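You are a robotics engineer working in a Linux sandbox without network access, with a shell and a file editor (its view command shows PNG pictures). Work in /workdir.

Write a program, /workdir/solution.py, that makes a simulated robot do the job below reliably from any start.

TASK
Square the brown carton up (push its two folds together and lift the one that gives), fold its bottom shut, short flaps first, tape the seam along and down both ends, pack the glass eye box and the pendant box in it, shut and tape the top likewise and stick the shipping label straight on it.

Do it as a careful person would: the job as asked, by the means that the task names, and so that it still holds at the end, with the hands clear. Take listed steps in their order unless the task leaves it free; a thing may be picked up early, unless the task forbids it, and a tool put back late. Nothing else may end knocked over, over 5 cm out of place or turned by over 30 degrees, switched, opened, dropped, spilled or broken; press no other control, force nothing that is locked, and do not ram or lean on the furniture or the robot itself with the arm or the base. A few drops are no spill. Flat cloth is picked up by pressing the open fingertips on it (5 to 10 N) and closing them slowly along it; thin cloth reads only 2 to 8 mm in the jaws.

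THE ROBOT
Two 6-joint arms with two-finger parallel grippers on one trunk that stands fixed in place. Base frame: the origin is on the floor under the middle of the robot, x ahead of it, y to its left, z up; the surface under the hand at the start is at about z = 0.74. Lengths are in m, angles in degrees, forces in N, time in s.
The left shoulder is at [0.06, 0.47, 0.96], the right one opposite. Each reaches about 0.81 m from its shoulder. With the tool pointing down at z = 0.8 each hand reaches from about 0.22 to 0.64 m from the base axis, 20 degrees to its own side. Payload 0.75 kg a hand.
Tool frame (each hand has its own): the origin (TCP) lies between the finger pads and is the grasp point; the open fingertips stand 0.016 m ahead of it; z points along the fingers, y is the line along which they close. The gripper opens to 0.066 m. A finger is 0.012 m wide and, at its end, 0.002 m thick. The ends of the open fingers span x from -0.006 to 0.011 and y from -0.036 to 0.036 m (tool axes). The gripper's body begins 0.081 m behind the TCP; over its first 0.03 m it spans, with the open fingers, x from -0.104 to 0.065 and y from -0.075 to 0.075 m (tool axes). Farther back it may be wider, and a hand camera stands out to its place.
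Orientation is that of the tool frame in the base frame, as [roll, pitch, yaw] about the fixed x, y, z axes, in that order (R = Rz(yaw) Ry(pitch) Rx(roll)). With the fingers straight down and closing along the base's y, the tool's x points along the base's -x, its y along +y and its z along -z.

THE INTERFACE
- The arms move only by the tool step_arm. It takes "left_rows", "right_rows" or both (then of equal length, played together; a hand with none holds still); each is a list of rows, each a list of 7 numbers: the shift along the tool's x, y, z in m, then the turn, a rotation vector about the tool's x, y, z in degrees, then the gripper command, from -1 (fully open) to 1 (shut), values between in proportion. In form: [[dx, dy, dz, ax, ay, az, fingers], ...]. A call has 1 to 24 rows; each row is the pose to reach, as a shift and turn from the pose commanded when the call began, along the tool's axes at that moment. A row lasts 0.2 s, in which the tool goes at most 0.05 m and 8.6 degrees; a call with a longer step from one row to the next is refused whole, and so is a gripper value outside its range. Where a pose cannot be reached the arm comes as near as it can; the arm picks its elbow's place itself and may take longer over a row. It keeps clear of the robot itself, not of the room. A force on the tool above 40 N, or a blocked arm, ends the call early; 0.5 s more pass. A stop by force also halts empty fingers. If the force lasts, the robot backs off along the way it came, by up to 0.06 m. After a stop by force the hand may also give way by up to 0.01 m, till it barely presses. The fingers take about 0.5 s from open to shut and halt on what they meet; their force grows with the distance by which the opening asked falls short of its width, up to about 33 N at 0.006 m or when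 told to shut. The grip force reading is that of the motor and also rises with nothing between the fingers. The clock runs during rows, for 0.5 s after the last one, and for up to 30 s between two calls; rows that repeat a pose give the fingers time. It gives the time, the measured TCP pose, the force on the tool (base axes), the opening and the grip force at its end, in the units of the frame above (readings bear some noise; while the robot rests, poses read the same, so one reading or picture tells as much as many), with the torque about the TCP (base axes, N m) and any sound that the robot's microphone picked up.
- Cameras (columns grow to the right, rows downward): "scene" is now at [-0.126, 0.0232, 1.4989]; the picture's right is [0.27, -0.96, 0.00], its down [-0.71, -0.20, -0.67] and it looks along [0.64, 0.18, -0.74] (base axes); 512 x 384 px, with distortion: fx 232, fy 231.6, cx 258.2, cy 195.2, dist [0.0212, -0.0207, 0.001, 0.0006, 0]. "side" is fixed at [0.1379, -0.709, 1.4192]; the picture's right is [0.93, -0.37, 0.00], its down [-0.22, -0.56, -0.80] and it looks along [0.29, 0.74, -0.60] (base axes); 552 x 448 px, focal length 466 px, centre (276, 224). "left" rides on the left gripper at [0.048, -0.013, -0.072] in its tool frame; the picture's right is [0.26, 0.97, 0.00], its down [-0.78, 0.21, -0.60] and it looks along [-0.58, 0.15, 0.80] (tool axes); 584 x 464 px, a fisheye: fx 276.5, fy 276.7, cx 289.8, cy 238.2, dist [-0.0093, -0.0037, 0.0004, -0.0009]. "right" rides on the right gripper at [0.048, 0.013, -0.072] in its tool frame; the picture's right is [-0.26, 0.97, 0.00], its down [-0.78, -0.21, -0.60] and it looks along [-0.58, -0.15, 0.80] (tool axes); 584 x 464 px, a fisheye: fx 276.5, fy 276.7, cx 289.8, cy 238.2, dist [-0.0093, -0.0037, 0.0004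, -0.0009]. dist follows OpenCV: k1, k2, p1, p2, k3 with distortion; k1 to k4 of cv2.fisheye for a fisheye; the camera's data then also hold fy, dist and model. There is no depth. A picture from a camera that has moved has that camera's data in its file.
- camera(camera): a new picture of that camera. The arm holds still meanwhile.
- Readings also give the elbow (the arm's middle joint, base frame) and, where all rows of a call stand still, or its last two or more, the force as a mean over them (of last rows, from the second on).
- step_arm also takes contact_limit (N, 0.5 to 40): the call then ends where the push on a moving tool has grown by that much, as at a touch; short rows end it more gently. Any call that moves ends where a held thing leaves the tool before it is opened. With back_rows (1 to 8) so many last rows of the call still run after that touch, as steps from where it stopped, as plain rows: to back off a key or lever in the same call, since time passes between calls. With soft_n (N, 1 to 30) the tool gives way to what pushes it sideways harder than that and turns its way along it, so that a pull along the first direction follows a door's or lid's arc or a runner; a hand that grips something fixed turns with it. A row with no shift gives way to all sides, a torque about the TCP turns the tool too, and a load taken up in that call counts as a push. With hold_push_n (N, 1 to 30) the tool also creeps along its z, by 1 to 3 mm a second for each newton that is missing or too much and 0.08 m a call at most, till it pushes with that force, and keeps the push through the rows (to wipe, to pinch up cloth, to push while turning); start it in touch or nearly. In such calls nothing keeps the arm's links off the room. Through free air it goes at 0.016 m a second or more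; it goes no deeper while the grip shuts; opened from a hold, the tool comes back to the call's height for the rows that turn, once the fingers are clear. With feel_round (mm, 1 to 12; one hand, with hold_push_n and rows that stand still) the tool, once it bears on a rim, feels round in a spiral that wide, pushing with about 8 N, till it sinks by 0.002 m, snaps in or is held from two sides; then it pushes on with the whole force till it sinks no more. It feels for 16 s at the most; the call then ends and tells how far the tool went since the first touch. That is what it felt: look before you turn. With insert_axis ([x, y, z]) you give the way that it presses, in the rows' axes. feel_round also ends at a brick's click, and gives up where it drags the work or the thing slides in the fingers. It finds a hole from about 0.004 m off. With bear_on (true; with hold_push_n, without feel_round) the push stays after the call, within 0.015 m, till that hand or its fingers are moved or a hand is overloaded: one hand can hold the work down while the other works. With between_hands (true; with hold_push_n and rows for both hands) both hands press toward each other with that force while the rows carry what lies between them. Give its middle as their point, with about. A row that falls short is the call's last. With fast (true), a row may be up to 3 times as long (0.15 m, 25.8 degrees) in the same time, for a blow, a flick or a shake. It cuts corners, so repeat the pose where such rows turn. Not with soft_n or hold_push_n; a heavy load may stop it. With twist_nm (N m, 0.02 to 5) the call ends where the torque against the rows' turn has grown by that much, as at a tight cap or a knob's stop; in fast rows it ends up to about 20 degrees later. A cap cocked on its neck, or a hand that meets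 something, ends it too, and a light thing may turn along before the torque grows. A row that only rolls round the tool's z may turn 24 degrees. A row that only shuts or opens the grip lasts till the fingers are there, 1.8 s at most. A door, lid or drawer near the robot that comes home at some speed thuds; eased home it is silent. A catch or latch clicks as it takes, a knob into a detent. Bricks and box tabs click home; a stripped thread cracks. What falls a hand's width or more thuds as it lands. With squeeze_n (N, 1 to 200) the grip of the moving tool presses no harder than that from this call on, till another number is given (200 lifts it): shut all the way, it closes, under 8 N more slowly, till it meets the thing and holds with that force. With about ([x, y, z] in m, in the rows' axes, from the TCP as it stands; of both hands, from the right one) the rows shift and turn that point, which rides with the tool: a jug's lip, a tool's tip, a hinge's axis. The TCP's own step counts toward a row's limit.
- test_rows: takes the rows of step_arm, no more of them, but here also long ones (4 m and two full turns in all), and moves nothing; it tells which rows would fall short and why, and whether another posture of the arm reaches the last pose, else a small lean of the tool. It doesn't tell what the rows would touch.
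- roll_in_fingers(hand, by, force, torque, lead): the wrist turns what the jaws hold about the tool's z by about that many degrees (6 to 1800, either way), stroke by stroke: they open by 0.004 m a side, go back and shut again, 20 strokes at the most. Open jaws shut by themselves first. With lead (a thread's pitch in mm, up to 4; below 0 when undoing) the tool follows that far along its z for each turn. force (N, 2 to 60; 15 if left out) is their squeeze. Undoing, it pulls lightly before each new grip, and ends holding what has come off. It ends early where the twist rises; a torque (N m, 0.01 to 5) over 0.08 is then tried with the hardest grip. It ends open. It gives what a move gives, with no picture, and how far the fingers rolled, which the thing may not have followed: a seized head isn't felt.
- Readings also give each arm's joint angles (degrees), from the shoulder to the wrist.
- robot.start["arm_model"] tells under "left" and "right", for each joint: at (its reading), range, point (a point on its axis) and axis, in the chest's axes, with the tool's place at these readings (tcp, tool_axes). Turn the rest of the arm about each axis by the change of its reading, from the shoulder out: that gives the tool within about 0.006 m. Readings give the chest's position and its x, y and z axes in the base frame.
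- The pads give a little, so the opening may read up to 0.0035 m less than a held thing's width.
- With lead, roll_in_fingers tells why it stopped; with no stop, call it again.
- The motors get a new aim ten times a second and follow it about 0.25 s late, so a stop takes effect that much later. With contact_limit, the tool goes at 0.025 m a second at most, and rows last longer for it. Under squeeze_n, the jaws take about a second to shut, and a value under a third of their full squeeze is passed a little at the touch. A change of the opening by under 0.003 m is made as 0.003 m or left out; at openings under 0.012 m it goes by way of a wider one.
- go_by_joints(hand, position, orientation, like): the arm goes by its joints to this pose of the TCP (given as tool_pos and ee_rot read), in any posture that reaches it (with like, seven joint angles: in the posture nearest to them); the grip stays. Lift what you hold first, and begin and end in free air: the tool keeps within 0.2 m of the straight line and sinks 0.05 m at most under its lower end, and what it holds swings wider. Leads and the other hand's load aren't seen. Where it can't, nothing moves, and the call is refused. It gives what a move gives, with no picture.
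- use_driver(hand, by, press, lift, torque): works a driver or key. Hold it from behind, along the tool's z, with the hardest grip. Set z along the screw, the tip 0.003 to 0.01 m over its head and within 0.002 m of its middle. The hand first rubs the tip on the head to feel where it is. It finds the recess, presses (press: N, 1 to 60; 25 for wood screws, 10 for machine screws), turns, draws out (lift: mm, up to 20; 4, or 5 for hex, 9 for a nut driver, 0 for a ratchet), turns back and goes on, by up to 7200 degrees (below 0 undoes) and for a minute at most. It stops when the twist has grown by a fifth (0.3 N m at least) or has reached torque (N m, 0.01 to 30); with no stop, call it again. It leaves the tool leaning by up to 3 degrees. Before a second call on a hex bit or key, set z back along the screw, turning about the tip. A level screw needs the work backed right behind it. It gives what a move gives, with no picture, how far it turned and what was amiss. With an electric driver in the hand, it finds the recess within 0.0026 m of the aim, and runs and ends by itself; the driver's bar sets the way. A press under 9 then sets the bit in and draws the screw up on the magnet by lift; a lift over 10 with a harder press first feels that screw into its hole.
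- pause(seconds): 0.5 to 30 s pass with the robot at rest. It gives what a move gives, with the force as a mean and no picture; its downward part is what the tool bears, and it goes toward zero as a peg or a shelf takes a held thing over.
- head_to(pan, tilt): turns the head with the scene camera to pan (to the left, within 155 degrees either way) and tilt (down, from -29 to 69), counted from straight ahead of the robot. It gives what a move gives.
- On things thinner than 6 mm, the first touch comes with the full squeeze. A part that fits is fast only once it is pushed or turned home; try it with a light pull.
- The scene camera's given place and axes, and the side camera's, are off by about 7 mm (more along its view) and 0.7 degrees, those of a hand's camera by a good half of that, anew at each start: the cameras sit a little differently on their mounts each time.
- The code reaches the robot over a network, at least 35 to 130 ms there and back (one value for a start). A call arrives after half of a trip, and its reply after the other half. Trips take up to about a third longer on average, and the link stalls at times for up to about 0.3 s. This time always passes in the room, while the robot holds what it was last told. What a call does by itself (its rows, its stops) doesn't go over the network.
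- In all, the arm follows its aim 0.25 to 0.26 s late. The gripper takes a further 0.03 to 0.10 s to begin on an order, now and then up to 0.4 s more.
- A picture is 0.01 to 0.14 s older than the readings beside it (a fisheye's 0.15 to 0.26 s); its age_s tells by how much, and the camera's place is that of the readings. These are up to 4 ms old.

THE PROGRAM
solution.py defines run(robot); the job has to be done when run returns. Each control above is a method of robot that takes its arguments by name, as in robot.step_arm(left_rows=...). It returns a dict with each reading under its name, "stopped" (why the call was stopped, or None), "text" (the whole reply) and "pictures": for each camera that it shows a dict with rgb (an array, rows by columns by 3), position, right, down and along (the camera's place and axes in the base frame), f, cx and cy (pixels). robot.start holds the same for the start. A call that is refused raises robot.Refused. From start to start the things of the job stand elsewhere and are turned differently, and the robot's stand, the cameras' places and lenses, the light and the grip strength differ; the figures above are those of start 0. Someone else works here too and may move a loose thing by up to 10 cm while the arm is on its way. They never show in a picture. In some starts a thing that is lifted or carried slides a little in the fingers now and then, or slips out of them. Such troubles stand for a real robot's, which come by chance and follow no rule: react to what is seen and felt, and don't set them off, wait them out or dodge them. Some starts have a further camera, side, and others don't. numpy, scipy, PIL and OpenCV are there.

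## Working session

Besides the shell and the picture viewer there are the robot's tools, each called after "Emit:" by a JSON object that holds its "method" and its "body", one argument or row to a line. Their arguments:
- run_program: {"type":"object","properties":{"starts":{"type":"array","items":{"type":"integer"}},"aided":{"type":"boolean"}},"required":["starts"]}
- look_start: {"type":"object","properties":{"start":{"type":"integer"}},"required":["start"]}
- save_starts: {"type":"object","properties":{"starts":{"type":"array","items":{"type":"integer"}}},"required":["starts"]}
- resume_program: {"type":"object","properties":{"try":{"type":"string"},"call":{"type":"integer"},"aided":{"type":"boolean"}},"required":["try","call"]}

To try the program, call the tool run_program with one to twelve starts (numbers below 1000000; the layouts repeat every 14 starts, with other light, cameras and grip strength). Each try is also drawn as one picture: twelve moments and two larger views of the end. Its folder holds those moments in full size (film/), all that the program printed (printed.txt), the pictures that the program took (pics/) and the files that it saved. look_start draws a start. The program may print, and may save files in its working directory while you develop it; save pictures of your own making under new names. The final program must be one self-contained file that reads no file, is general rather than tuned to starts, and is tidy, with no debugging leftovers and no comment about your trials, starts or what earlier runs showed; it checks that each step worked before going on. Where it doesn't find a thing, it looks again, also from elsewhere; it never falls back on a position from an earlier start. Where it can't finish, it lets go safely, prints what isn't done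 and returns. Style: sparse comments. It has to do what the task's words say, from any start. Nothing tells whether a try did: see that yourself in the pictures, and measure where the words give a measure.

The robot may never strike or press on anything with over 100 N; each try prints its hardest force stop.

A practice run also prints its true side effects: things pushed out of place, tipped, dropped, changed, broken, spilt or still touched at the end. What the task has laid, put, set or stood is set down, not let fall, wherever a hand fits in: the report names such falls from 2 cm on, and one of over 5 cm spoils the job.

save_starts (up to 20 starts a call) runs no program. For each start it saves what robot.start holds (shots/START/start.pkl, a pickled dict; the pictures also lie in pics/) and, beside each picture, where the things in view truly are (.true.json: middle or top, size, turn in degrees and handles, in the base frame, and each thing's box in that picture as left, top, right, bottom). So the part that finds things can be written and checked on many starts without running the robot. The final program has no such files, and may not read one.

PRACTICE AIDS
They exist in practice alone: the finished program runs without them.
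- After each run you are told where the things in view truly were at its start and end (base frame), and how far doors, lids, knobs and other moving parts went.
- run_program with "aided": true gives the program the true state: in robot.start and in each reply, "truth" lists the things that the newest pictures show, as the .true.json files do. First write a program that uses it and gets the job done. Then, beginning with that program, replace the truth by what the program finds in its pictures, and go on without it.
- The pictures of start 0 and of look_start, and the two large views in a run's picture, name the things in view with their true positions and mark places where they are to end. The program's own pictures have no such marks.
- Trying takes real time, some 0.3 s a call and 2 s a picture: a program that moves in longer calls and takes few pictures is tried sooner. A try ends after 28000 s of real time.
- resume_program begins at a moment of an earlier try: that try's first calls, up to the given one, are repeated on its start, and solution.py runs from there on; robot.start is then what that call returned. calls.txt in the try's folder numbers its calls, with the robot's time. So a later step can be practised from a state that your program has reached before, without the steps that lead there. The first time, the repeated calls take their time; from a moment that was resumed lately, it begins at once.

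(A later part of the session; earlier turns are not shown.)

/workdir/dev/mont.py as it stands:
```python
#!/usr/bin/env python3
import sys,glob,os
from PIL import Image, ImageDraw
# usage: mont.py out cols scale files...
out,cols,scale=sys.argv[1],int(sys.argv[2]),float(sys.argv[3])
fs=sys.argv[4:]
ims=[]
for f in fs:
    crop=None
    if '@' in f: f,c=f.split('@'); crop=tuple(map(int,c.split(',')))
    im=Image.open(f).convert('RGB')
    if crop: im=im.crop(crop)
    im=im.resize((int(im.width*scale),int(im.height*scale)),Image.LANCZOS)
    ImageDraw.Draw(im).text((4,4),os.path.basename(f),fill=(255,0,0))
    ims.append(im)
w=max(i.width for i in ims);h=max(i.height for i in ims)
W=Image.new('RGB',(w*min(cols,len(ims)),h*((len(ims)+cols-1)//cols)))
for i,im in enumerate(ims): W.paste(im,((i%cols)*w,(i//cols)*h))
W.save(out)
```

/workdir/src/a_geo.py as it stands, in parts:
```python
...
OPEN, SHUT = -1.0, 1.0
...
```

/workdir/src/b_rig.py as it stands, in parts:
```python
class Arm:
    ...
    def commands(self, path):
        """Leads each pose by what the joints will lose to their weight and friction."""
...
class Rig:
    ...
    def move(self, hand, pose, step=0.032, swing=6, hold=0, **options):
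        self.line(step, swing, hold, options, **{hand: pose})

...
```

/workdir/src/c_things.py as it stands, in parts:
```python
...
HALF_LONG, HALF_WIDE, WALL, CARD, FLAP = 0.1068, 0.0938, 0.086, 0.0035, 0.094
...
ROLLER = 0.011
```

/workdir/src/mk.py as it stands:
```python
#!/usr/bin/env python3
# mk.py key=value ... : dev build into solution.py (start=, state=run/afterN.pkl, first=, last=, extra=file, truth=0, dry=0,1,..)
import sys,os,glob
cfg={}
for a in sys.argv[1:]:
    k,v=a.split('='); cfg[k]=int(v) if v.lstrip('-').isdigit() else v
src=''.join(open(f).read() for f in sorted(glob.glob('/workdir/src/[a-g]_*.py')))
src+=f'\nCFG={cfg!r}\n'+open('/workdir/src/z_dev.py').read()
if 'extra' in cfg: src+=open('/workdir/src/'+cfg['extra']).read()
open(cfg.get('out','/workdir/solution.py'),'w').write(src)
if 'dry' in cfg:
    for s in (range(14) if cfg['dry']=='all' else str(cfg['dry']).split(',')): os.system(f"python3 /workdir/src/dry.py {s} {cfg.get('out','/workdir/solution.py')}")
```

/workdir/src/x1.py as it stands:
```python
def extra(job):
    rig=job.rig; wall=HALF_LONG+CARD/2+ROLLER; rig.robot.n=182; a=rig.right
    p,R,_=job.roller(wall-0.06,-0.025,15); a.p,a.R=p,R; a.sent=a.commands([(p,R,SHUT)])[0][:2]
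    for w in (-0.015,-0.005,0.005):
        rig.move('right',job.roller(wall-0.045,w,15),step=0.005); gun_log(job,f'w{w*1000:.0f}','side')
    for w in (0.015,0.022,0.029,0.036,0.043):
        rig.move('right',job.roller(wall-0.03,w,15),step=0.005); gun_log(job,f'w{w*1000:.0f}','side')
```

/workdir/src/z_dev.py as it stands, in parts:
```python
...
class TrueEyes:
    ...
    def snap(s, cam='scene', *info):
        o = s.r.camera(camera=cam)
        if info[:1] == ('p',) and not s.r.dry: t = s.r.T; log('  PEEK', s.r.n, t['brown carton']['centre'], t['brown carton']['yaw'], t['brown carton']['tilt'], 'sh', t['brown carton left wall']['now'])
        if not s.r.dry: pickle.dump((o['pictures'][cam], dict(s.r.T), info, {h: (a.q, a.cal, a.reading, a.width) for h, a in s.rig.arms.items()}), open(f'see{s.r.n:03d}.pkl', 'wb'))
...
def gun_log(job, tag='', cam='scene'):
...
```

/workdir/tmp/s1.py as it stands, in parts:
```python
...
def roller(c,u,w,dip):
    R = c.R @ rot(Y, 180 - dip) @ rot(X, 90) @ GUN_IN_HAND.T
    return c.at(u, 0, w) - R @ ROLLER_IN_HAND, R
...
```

View /workdir/tmp/m.png

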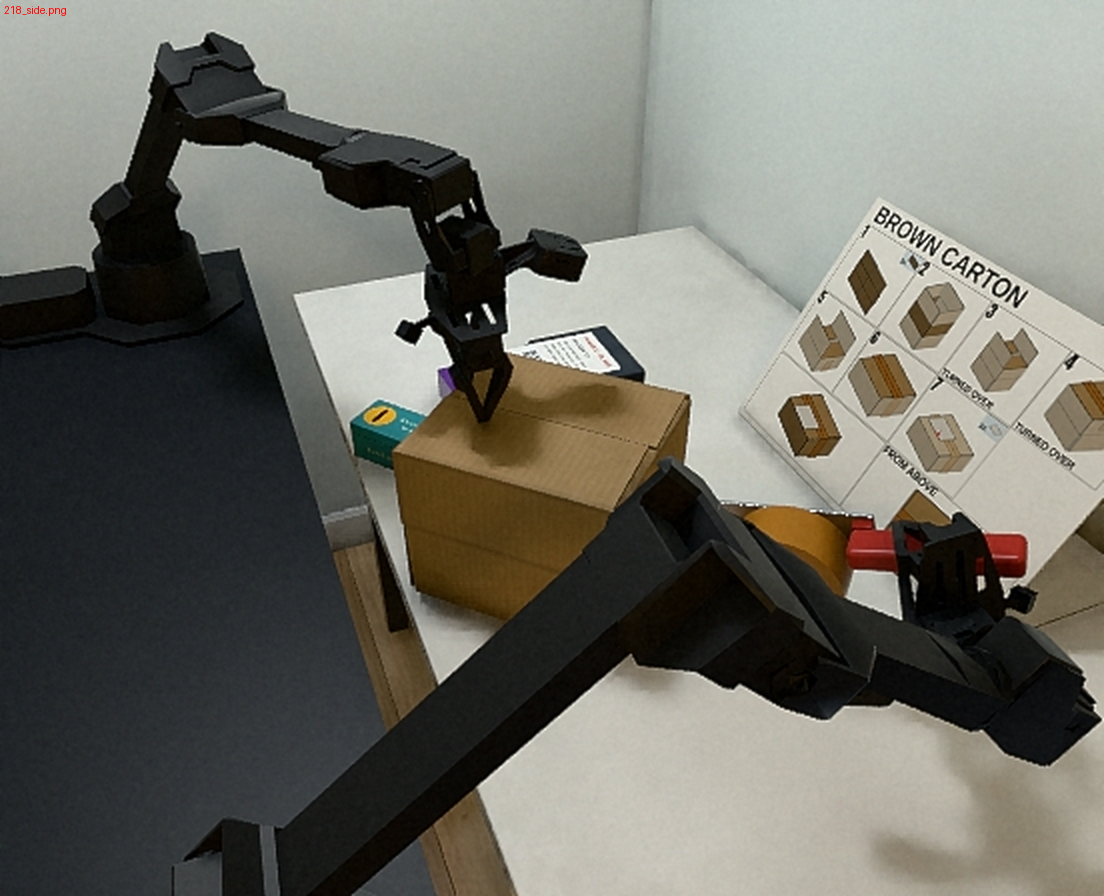

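```bash
cd /workdir/src; sed -i "s/'side')/'right')/g" x1.py; python3 mk.py start=0 state=071_start0/after8.pkl last=8 extra=x1.py quiet=999
```

```text
(no output)
```

Emit:
{"method": "resume_program", "body": {
  "try": "073_start0",
  "call": 182,
  "aided": true
}}

```text
start 0: the program ran to its end; ended at 286 s after 16 calls; force stops 0; side effects: carton back bottom is still touched; carton front bottom is still touched; parcel gun is still touched; picture: runs/074_start0/film.png
truly, at the start (base frame, m): brown carton middle [0.412, -0.028, 0.742], turned -90.0 degrees; glass eye box middle [0.297, 0.156, 0.765], turned -52.0 degrees; brown carton inside top [0.375, -0.028, 0.836], turned -90.0 degrees; pendant box middle [0.402, 0.206, 0.76], turned 94.0 degrees; shipping label middle [0.51, 0.18, 0.815], turned -90.0 degrees; brown carton left bottom flap middle [0.326, -0.015, 0.749], turned to 0.0 degrees (shut 90.0, open 0.0); brown carton front bottom flap middle [0.322, -0.028, 0.742], turned to 0.0 degrees (shut 90.0, open 0.0); brown carton left wall middle [0.412, -0.015, 0.749], turned to 2.0 degrees (shut 90.0, open 0.0); brown carton back bottom flap middle [0.322, -0.212, 0.752], turned to 0.0 degrees (shut 90.0, open 0.0); brown carton back wall middle [0.412, -0.212, 0.752], turned to 178.0 degrees (shut 90.0, open 0.0); brown carton right bottom flap middle [0.326, -0.225, 0.745], turned to -0.0 degrees (shut 90.0, open 0.0); brown carton left top flap middle [0.498, -0.015, 0.749], turned to 0.0 degrees (shut 90.0, open 0.0); brown carton front top flap middle [0.502, -0.028, 0.742], turned to 0.0 degrees (shut 90.0, open 0.0); brown carton right wall middle [0.412, -0.225, 0.745], turned to 2.0 degrees (shut 90.0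, open 0.0); brown carton back top flap middle [0.502, -0.212, 0.752], turned to 0.0 degrees (shut 90.0, open 0.0); brown carton right top flap middle [0.498, -0.225, 0.745], turned to -0.0 degrees (shut 90.0, open 0.0)
truly, at the end (base frame, m): brown carton middle [0.321, -0.136, 0.876], turned -45.0 degrees; glass eye box middle [0.297, 0.156, 0.765], turned -52.0 degrees; brown carton inside top [0.388, -0.069, 0.914], turned -45.0 degrees; pendant box middle [0.402, 0.206, 0.76], turned 94.0 degrees; shipping label middle [0.51, 0.18, 0.815], turned -90.0 degrees; brown carton left bottom flap middle [0.346, -0.03, 0.916], turned to 89.9 degrees (shut 90.0, open 0.0); brown carton left wall middle [0.315, 0.004, 0.876], turned to 87.9 degrees (shut 90.0, open 0.0); brown carton front bottom flap middle [0.354, -0.102, 0.92], turned to 89.7 degrees (shut 90.0, open 0.0); red tape gun middle [0.569, -0.275, 0.919], turned 136.0 degrees; brown carton back bottom flap middle [0.426, -0.04, 0.919], turned to 90.1 degrees (shut 90.0, open 0.0); brown carton right bottom flap middle [0.433, -0.113, 0.916], turned to 89.9 degrees (shut 90.0, open 0.0); brown carton back wall middle [0.459, -0.007, 0.876], turned to 92.1 degrees (shut 90.0, open 0.0); brown carton left top flap middle [0.315, 0.004, 0.79], turned to 0.0 degrees (shut 90.0, open 0.0); brown carton right wall middle [0.465, -0.147, 0.876], turned to 87.9 degrees (shut 90.0, open 0.0); brown carton front top flap middle [0.323, -0.134, 0.786], turned to 3.1 degrees (shut 90.0, open 0.0); leaflet middle [0.809, -0.12, 0.873], turned -90.0 degrees
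truly, parts that move: brown carton left bottom flap turns from 90 (shut) to 0 (open) degrees: 0 at the start, 0 to 89.9 on the way, 89.9 at the end; brown carton front bottom flap turns from 90 (shut) to 0 (open) degrees: 0 at the start, 0 to 89.7 on the way, 89.7 at the end; brown carton left wall turns from 90 (shut) to 0 (open) degrees: 2 at the start, 2 to 89.2 on the way, 87.9 at the end; brown carton back bottom flap turns from 90 (shut) to 0 (open) degrees: 0 at the start, 0 to 90.1 on the way, 90.1 at the end; brown carton back wall turns from 90 (shut) to 0 (open) degrees: 178 at the start, 90.8 to 178 on the way, 92.1 at the end; brown carton right bottom flap turns from 90 (shut) to 0 (open) degrees: -0 at the start, -0 to 89.9 on the way, 89.9 at the end; brown carton left top flap turns from 90 (shut) to 0 (open) degrees: 0 at the start, 0 to 0 on the way, 0 at the end; brown carton front top flap turns from 90 (shut) to 0 (open) degrees: 0 at the start, 0 to 3.5 on the way, 3.1 at the end
```

```bash
W=200 /workdir/lg; cd $(ls -dt /workdir/runs/*/ | head -1); python3 /workdir/dev/mont.py /workdir/tmp/m.png 2 1.0 $(ls pics/*right.png | sed -n '1p;3p;6p;8p')
```

```text
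/workdir/runs/074_start0/
  GUN 184 w-15 true 118,-19,-53 dip22 tilt92 | model 117,-3,-34 dip19 | cmd 78,1,-15 | dq [-4.1 -0.1  1.  -0.1 -1.1 -4.7] F5,-4,-2 w21.6 c390,-72,876 az-45 F90 K90 
  GUN 186 w-5 true 119,-19,-52 dip23 tilt92 | model 116,-5,-30 dip19 | cmd 78,1,-5 | dq [-3.9  0.3  0.7 -0.7 -1.2 -4.8] F10,2,-7 w21.9 c390,-72,876 az-45 F90 K90 
  GUN 188 w5 true 119,-18,-51 dip25 tilt92 | model 113,-3,-19 dip19 | cmd 78,1,5 | dq [-3.6  0.3  0.7 -0.6 -1.2 -4.7] F8,0,-8 w22.4 c390,-72,876 az-45 F90 K90 
  GUN 190 w15 true 119,-16,-38 dip25 tilt92 | model 113,-4,-4 dip18 | cmd 93,1,15 | dq [-2.3 -0.1  1.  -0.6 -0.7 -4.2] F1,-4,-4 w22.4 c390,-72,876 az-45 F90 K90 
  GUN 192 w22 true 120,-17,-34 dip25 tilt92 | model 113,-3,0 dip18 | cmd 93,1,22 | dq [-2.2  0.6  0.4 -0.8 -0.8 -3.4] F5,1,-8 w22.4 c390,-72,876 az-45 F90 K90 
  GUN 194 w29 true 120,-18,-27 dip25 tilt92 | model 113,-4,7 dip18 | cmd 93,1,29 | dq [-2.1  0.5  0.4 -0.9 -0.8 -3.8] F5,1,-7 w22.4 c390,-72,876 az-45 F90 K90 
  GUN 196 w36 true 119,-16,-17 dip25 tilt92 | model 113,-3,16 dip18 | cmd 93,1,36 | dq [-2.1  0.2  0.7 -0.8 -0.7 -4. ] F9,4,-8 w22.4 c390,-72,876 az-45 F90 K90 
  GUN 198 w43 true 120,-17,-16 dip26 tilt92 | model 113,-4,20 dip18 | cmd 93,1,43 | dq [-2.1  0.4  0.7 -0.8 -0.7 -4.3] F6,1,-7 w22.4 c390,-72,876 az-45 F90 K90 
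```

View /workdir/tmp/m.png

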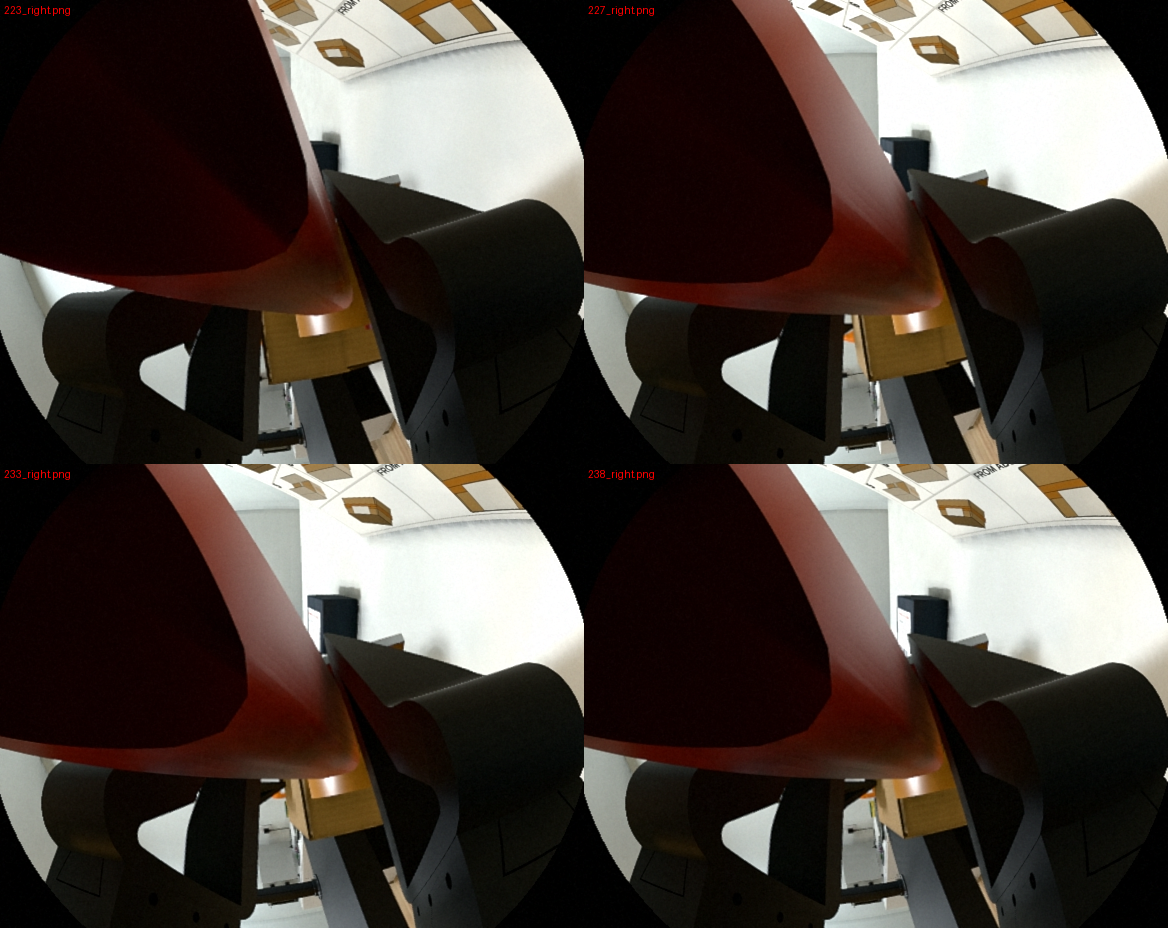

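```bash
cd /workdir/src; cat > x1.py <<'E'
def extra(job):
    rig=job.rig; wall=HALF_LONG+CARD/2+ROLLER; rig.robot.n=198; a=rig.right
    p,R,_=job.roller(wall-0.03,0.043,15); a.p,a.R=p,R; a.sent=a.commands([(p,R,SHUT)])[0][:2]
    for pose in ((wall+0.03,0.043,15),(wall+0.05,0.06,45),(wall+0.03,0.09,70)):
        rig.move('right',job.roller(*pose),step=0.012,swing=2.5); gun_log(job,'','scene'); job.eyes.snap('side')
E
python3 mk.py start=0 state=071_start0/after8.pkl last=8 extra=x1.py quiet=999
```

```text
(no output)
```

Emit:
{"method": "resume_program", "body": {
  "try": "074_start0",
  "call": 198,
  "aided": true
}}

```text
start 0: the program ran to its end; ended at 295 s after 9 calls; force stops 0; side effects: carton back bottom is still touched; carton front bottom is still touched; parcel gun is still touched; picture: runs/075_start0/film.png
truly, at the start (base frame, m): brown carton middle [0.412, -0.028, 0.742], turned -90.0 degrees; glass eye box middle [0.297, 0.156, 0.765], turned -52.0 degrees; brown carton inside top [0.375, -0.028, 0.836], turned -90.0 degrees; pendant box middle [0.402, 0.206, 0.76], turned 94.0 degrees; shipping label middle [0.51, 0.18, 0.815], turned -90.0 degrees; brown carton left bottom flap middle [0.326, -0.015, 0.749], turned to 0.0 degrees (shut 90.0, open 0.0); brown carton front bottom flap middle [0.322, -0.028, 0.742], turned to 0.0 degrees (shut 90.0, open 0.0); brown carton left wall middle [0.412, -0.015, 0.749], turned to 2.0 degrees (shut 90.0, open 0.0); brown carton back bottom flap middle [0.322, -0.212, 0.752], turned to 0.0 degrees (shut 90.0, open 0.0); brown carton back wall middle [0.412, -0.212, 0.752], turned to 178.0 degrees (shut 90.0, open 0.0); brown carton right bottom flap middle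 [0.326, -0.225, 0.745], turned to -0.0 degrees (shut 90.0, open 0.0); brown carton left top flap middle [0.498, -0.015, 0.749], turned to 0.0 degrees (shut 90.0, open 0.0); brown carton front top flap middle [0.502, -0.028, 0.742], turned to 0.0 degrees (shut 90.0, open 0.0); brown carton right wall middle [0.412, -0.225, 0.745], turned to 2.0 degrees (shut 90.0, open 0.0); brown carton back top flap middle [0.502, -0.212, 0.752], turned to 0.0 degrees (shut 90.0, open 0.0); brown carton right top flap middle [0.498, -0.225, 0.745], turned to -0.0 degrees (shut 90.0, open 0.0)
truly, at the end (base frame, m): brown carton middle [0.321, -0.136, 0.876], turned -45.0 degrees; glass eye box middle [0.297, 0.156, 0.765], turned -52.0 degrees; brown carton inside top [0.388, -0.069, 0.914], turned -45.0 degrees; pendant box middle [0.402, 0.206, 0.76], turned 94.0 degrees; shipping label middle [0.51, 0.18, 0.815], turned -90.0 degrees; brown carton left bottom flap middle [0.347, -0.03, 0.916], turned to 89.9 degrees (shut 90.0, open 0.0); brown carton left wall middle [0.315, 0.004, 0.876], turned to 87.9 degrees (shut 90.0, open 0.0); brown carton front bottom flap middle [0.354, -0.103, 0.92], turned to 89.7 degrees (shut 90.0, open 0.0); brown carton back bottom flap middle [0.426, -0.04, 0.919], turned to 90.1 degrees (shut 90.0, open 0.0); red tape gun middle [0.572, -0.263, 1.109], turned 127.0 degrees; brown carton right bottom flap middle [0.433, -0.113, 0.916], turned to 89.9 degrees (shut 90.0, open 0.0); brown carton back wall middle [0.459, -0.007, 0.876], turned to 92.1 degrees (shut 90.0, open 0.0); brown carton left top flap middle [0.315, 0.004, 0.79], turned to 0.0 degrees (shut 90.0, open 0.0); brown carton right wall middle [0.466, -0.147, 0.876], turned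 to 87.9 degrees (shut 90.0, open 0.0); brown carton front top flap middle [0.323, -0.134, 0.786], turned to 3.1 degrees (shut 90.0, open 0.0); brown carton right top flap middle [0.465, -0.147, 0.79], turned to -0.0 degrees (shut 90.0, open 0.0)
truly, parts that move: brown carton left bottom flap turns from 90 (shut) to 0 (open) degrees: 0 at the start, 0 to 89.9 on the way, 89.9 at the end; brown carton front bottom flap turns from 90 (shut) to 0 (open) degrees: 0 at the start, 0 to 89.7 on the way, 89.7 at the end; brown carton left wall turns from 90 (shut) to 0 (open) degrees: 2 at the start, 2 to 87.9 on the way, 87.9 at the end; brown carton back bottom flap turns from 90 (shut) to 0 (open) degrees: 0 at the start, 0 to 90.1 on the way, 90.1 at the end; brown carton back wall turns from 90 (shut) to 0 (open) degrees: 178 at the start, 92.1 to 178 on the way, 92.1 at the end; brown carton right bottom flap turns from 90 (shut) to 0 (open) degrees: -0 at the start, -0 to 89.9 on the way, 89.9 at the end; brown carton left top flap turns from 90 (shut) to 0 (open) degrees: 0 at the start, 0 to 0 on the way, 0 at the end; brown carton front top flap turns from 90 (shut) to 0 (open) degrees: 0 at the start, 0 to 3.1 on the way, 3.1 at the end
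```

```bash
W=200 /workdir/lg; cd $(ls -dt /workdir/runs/*/ | head -1); python3 /workdir/dev/mont.py /workdir/tmp/m.png 2 2.0 $(ls pics/*scene.png | sed -n '1p;3p' | sed 's/$/@240,70,500,260/') $(ls pics/*side.png | sed -n '2p;3p'| sed 's/$/@190,130,450,340/')
```

```text
/workdir/runs/075_start0/
  GUN 200  true 162,-19,-3 dip24 tilt91 | model 156,-5,31 dip17 | cmd 152,0,43 | dq [-0.5 -0.2  0.8 -1.1 -0.1 -2.2] F-6,-5,-4 w22.4 c390,-72,876 az-45 F90 K90 
  GUN 203  true 199,-22,21 dip53 tilt89 | model 178,-5,48 dip46 | cmd 172,0,60 | dq [-0.4 -0.3  1.7 -0.6 -0.4 -1.8] F2,2,-6 w22.4 c390,-72,876 az-45 F90 K90 
  GUN 206  true 174,-3,67 dip74 tilt92 | model 154,-7,79 dip69 | cmd 152,0,90 | dq [-0.4  0.1  1.3 -0.3  0.3 -0.4] F3,4,-4 w21.9 c390,-72,876 az-45 F90 K90 
```

View /workdir/tmp/m.png

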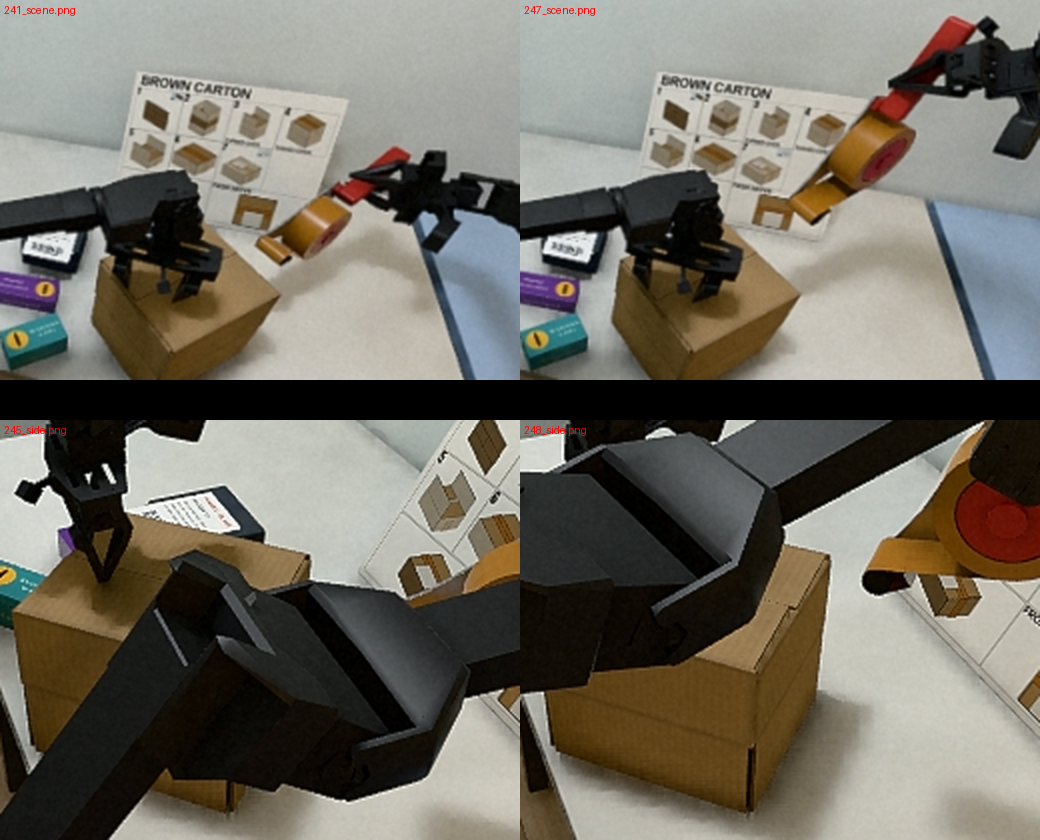

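```bash
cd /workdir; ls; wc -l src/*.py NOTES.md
```

```text
NOTES.md
dev
lg
pics
runs
shots
solution.py
src
start0
tmp
  155 src/a_geo.py
  203 src/b_rig.py
  115 src/c_things.py
   61 src/dry.py
  493 src/e_job.py
   12 src/mk.py
    4 src/sub.py
    5 src/x1.py
  114 src/z_dev.py
   54 NOTES.md
 1216 total
```

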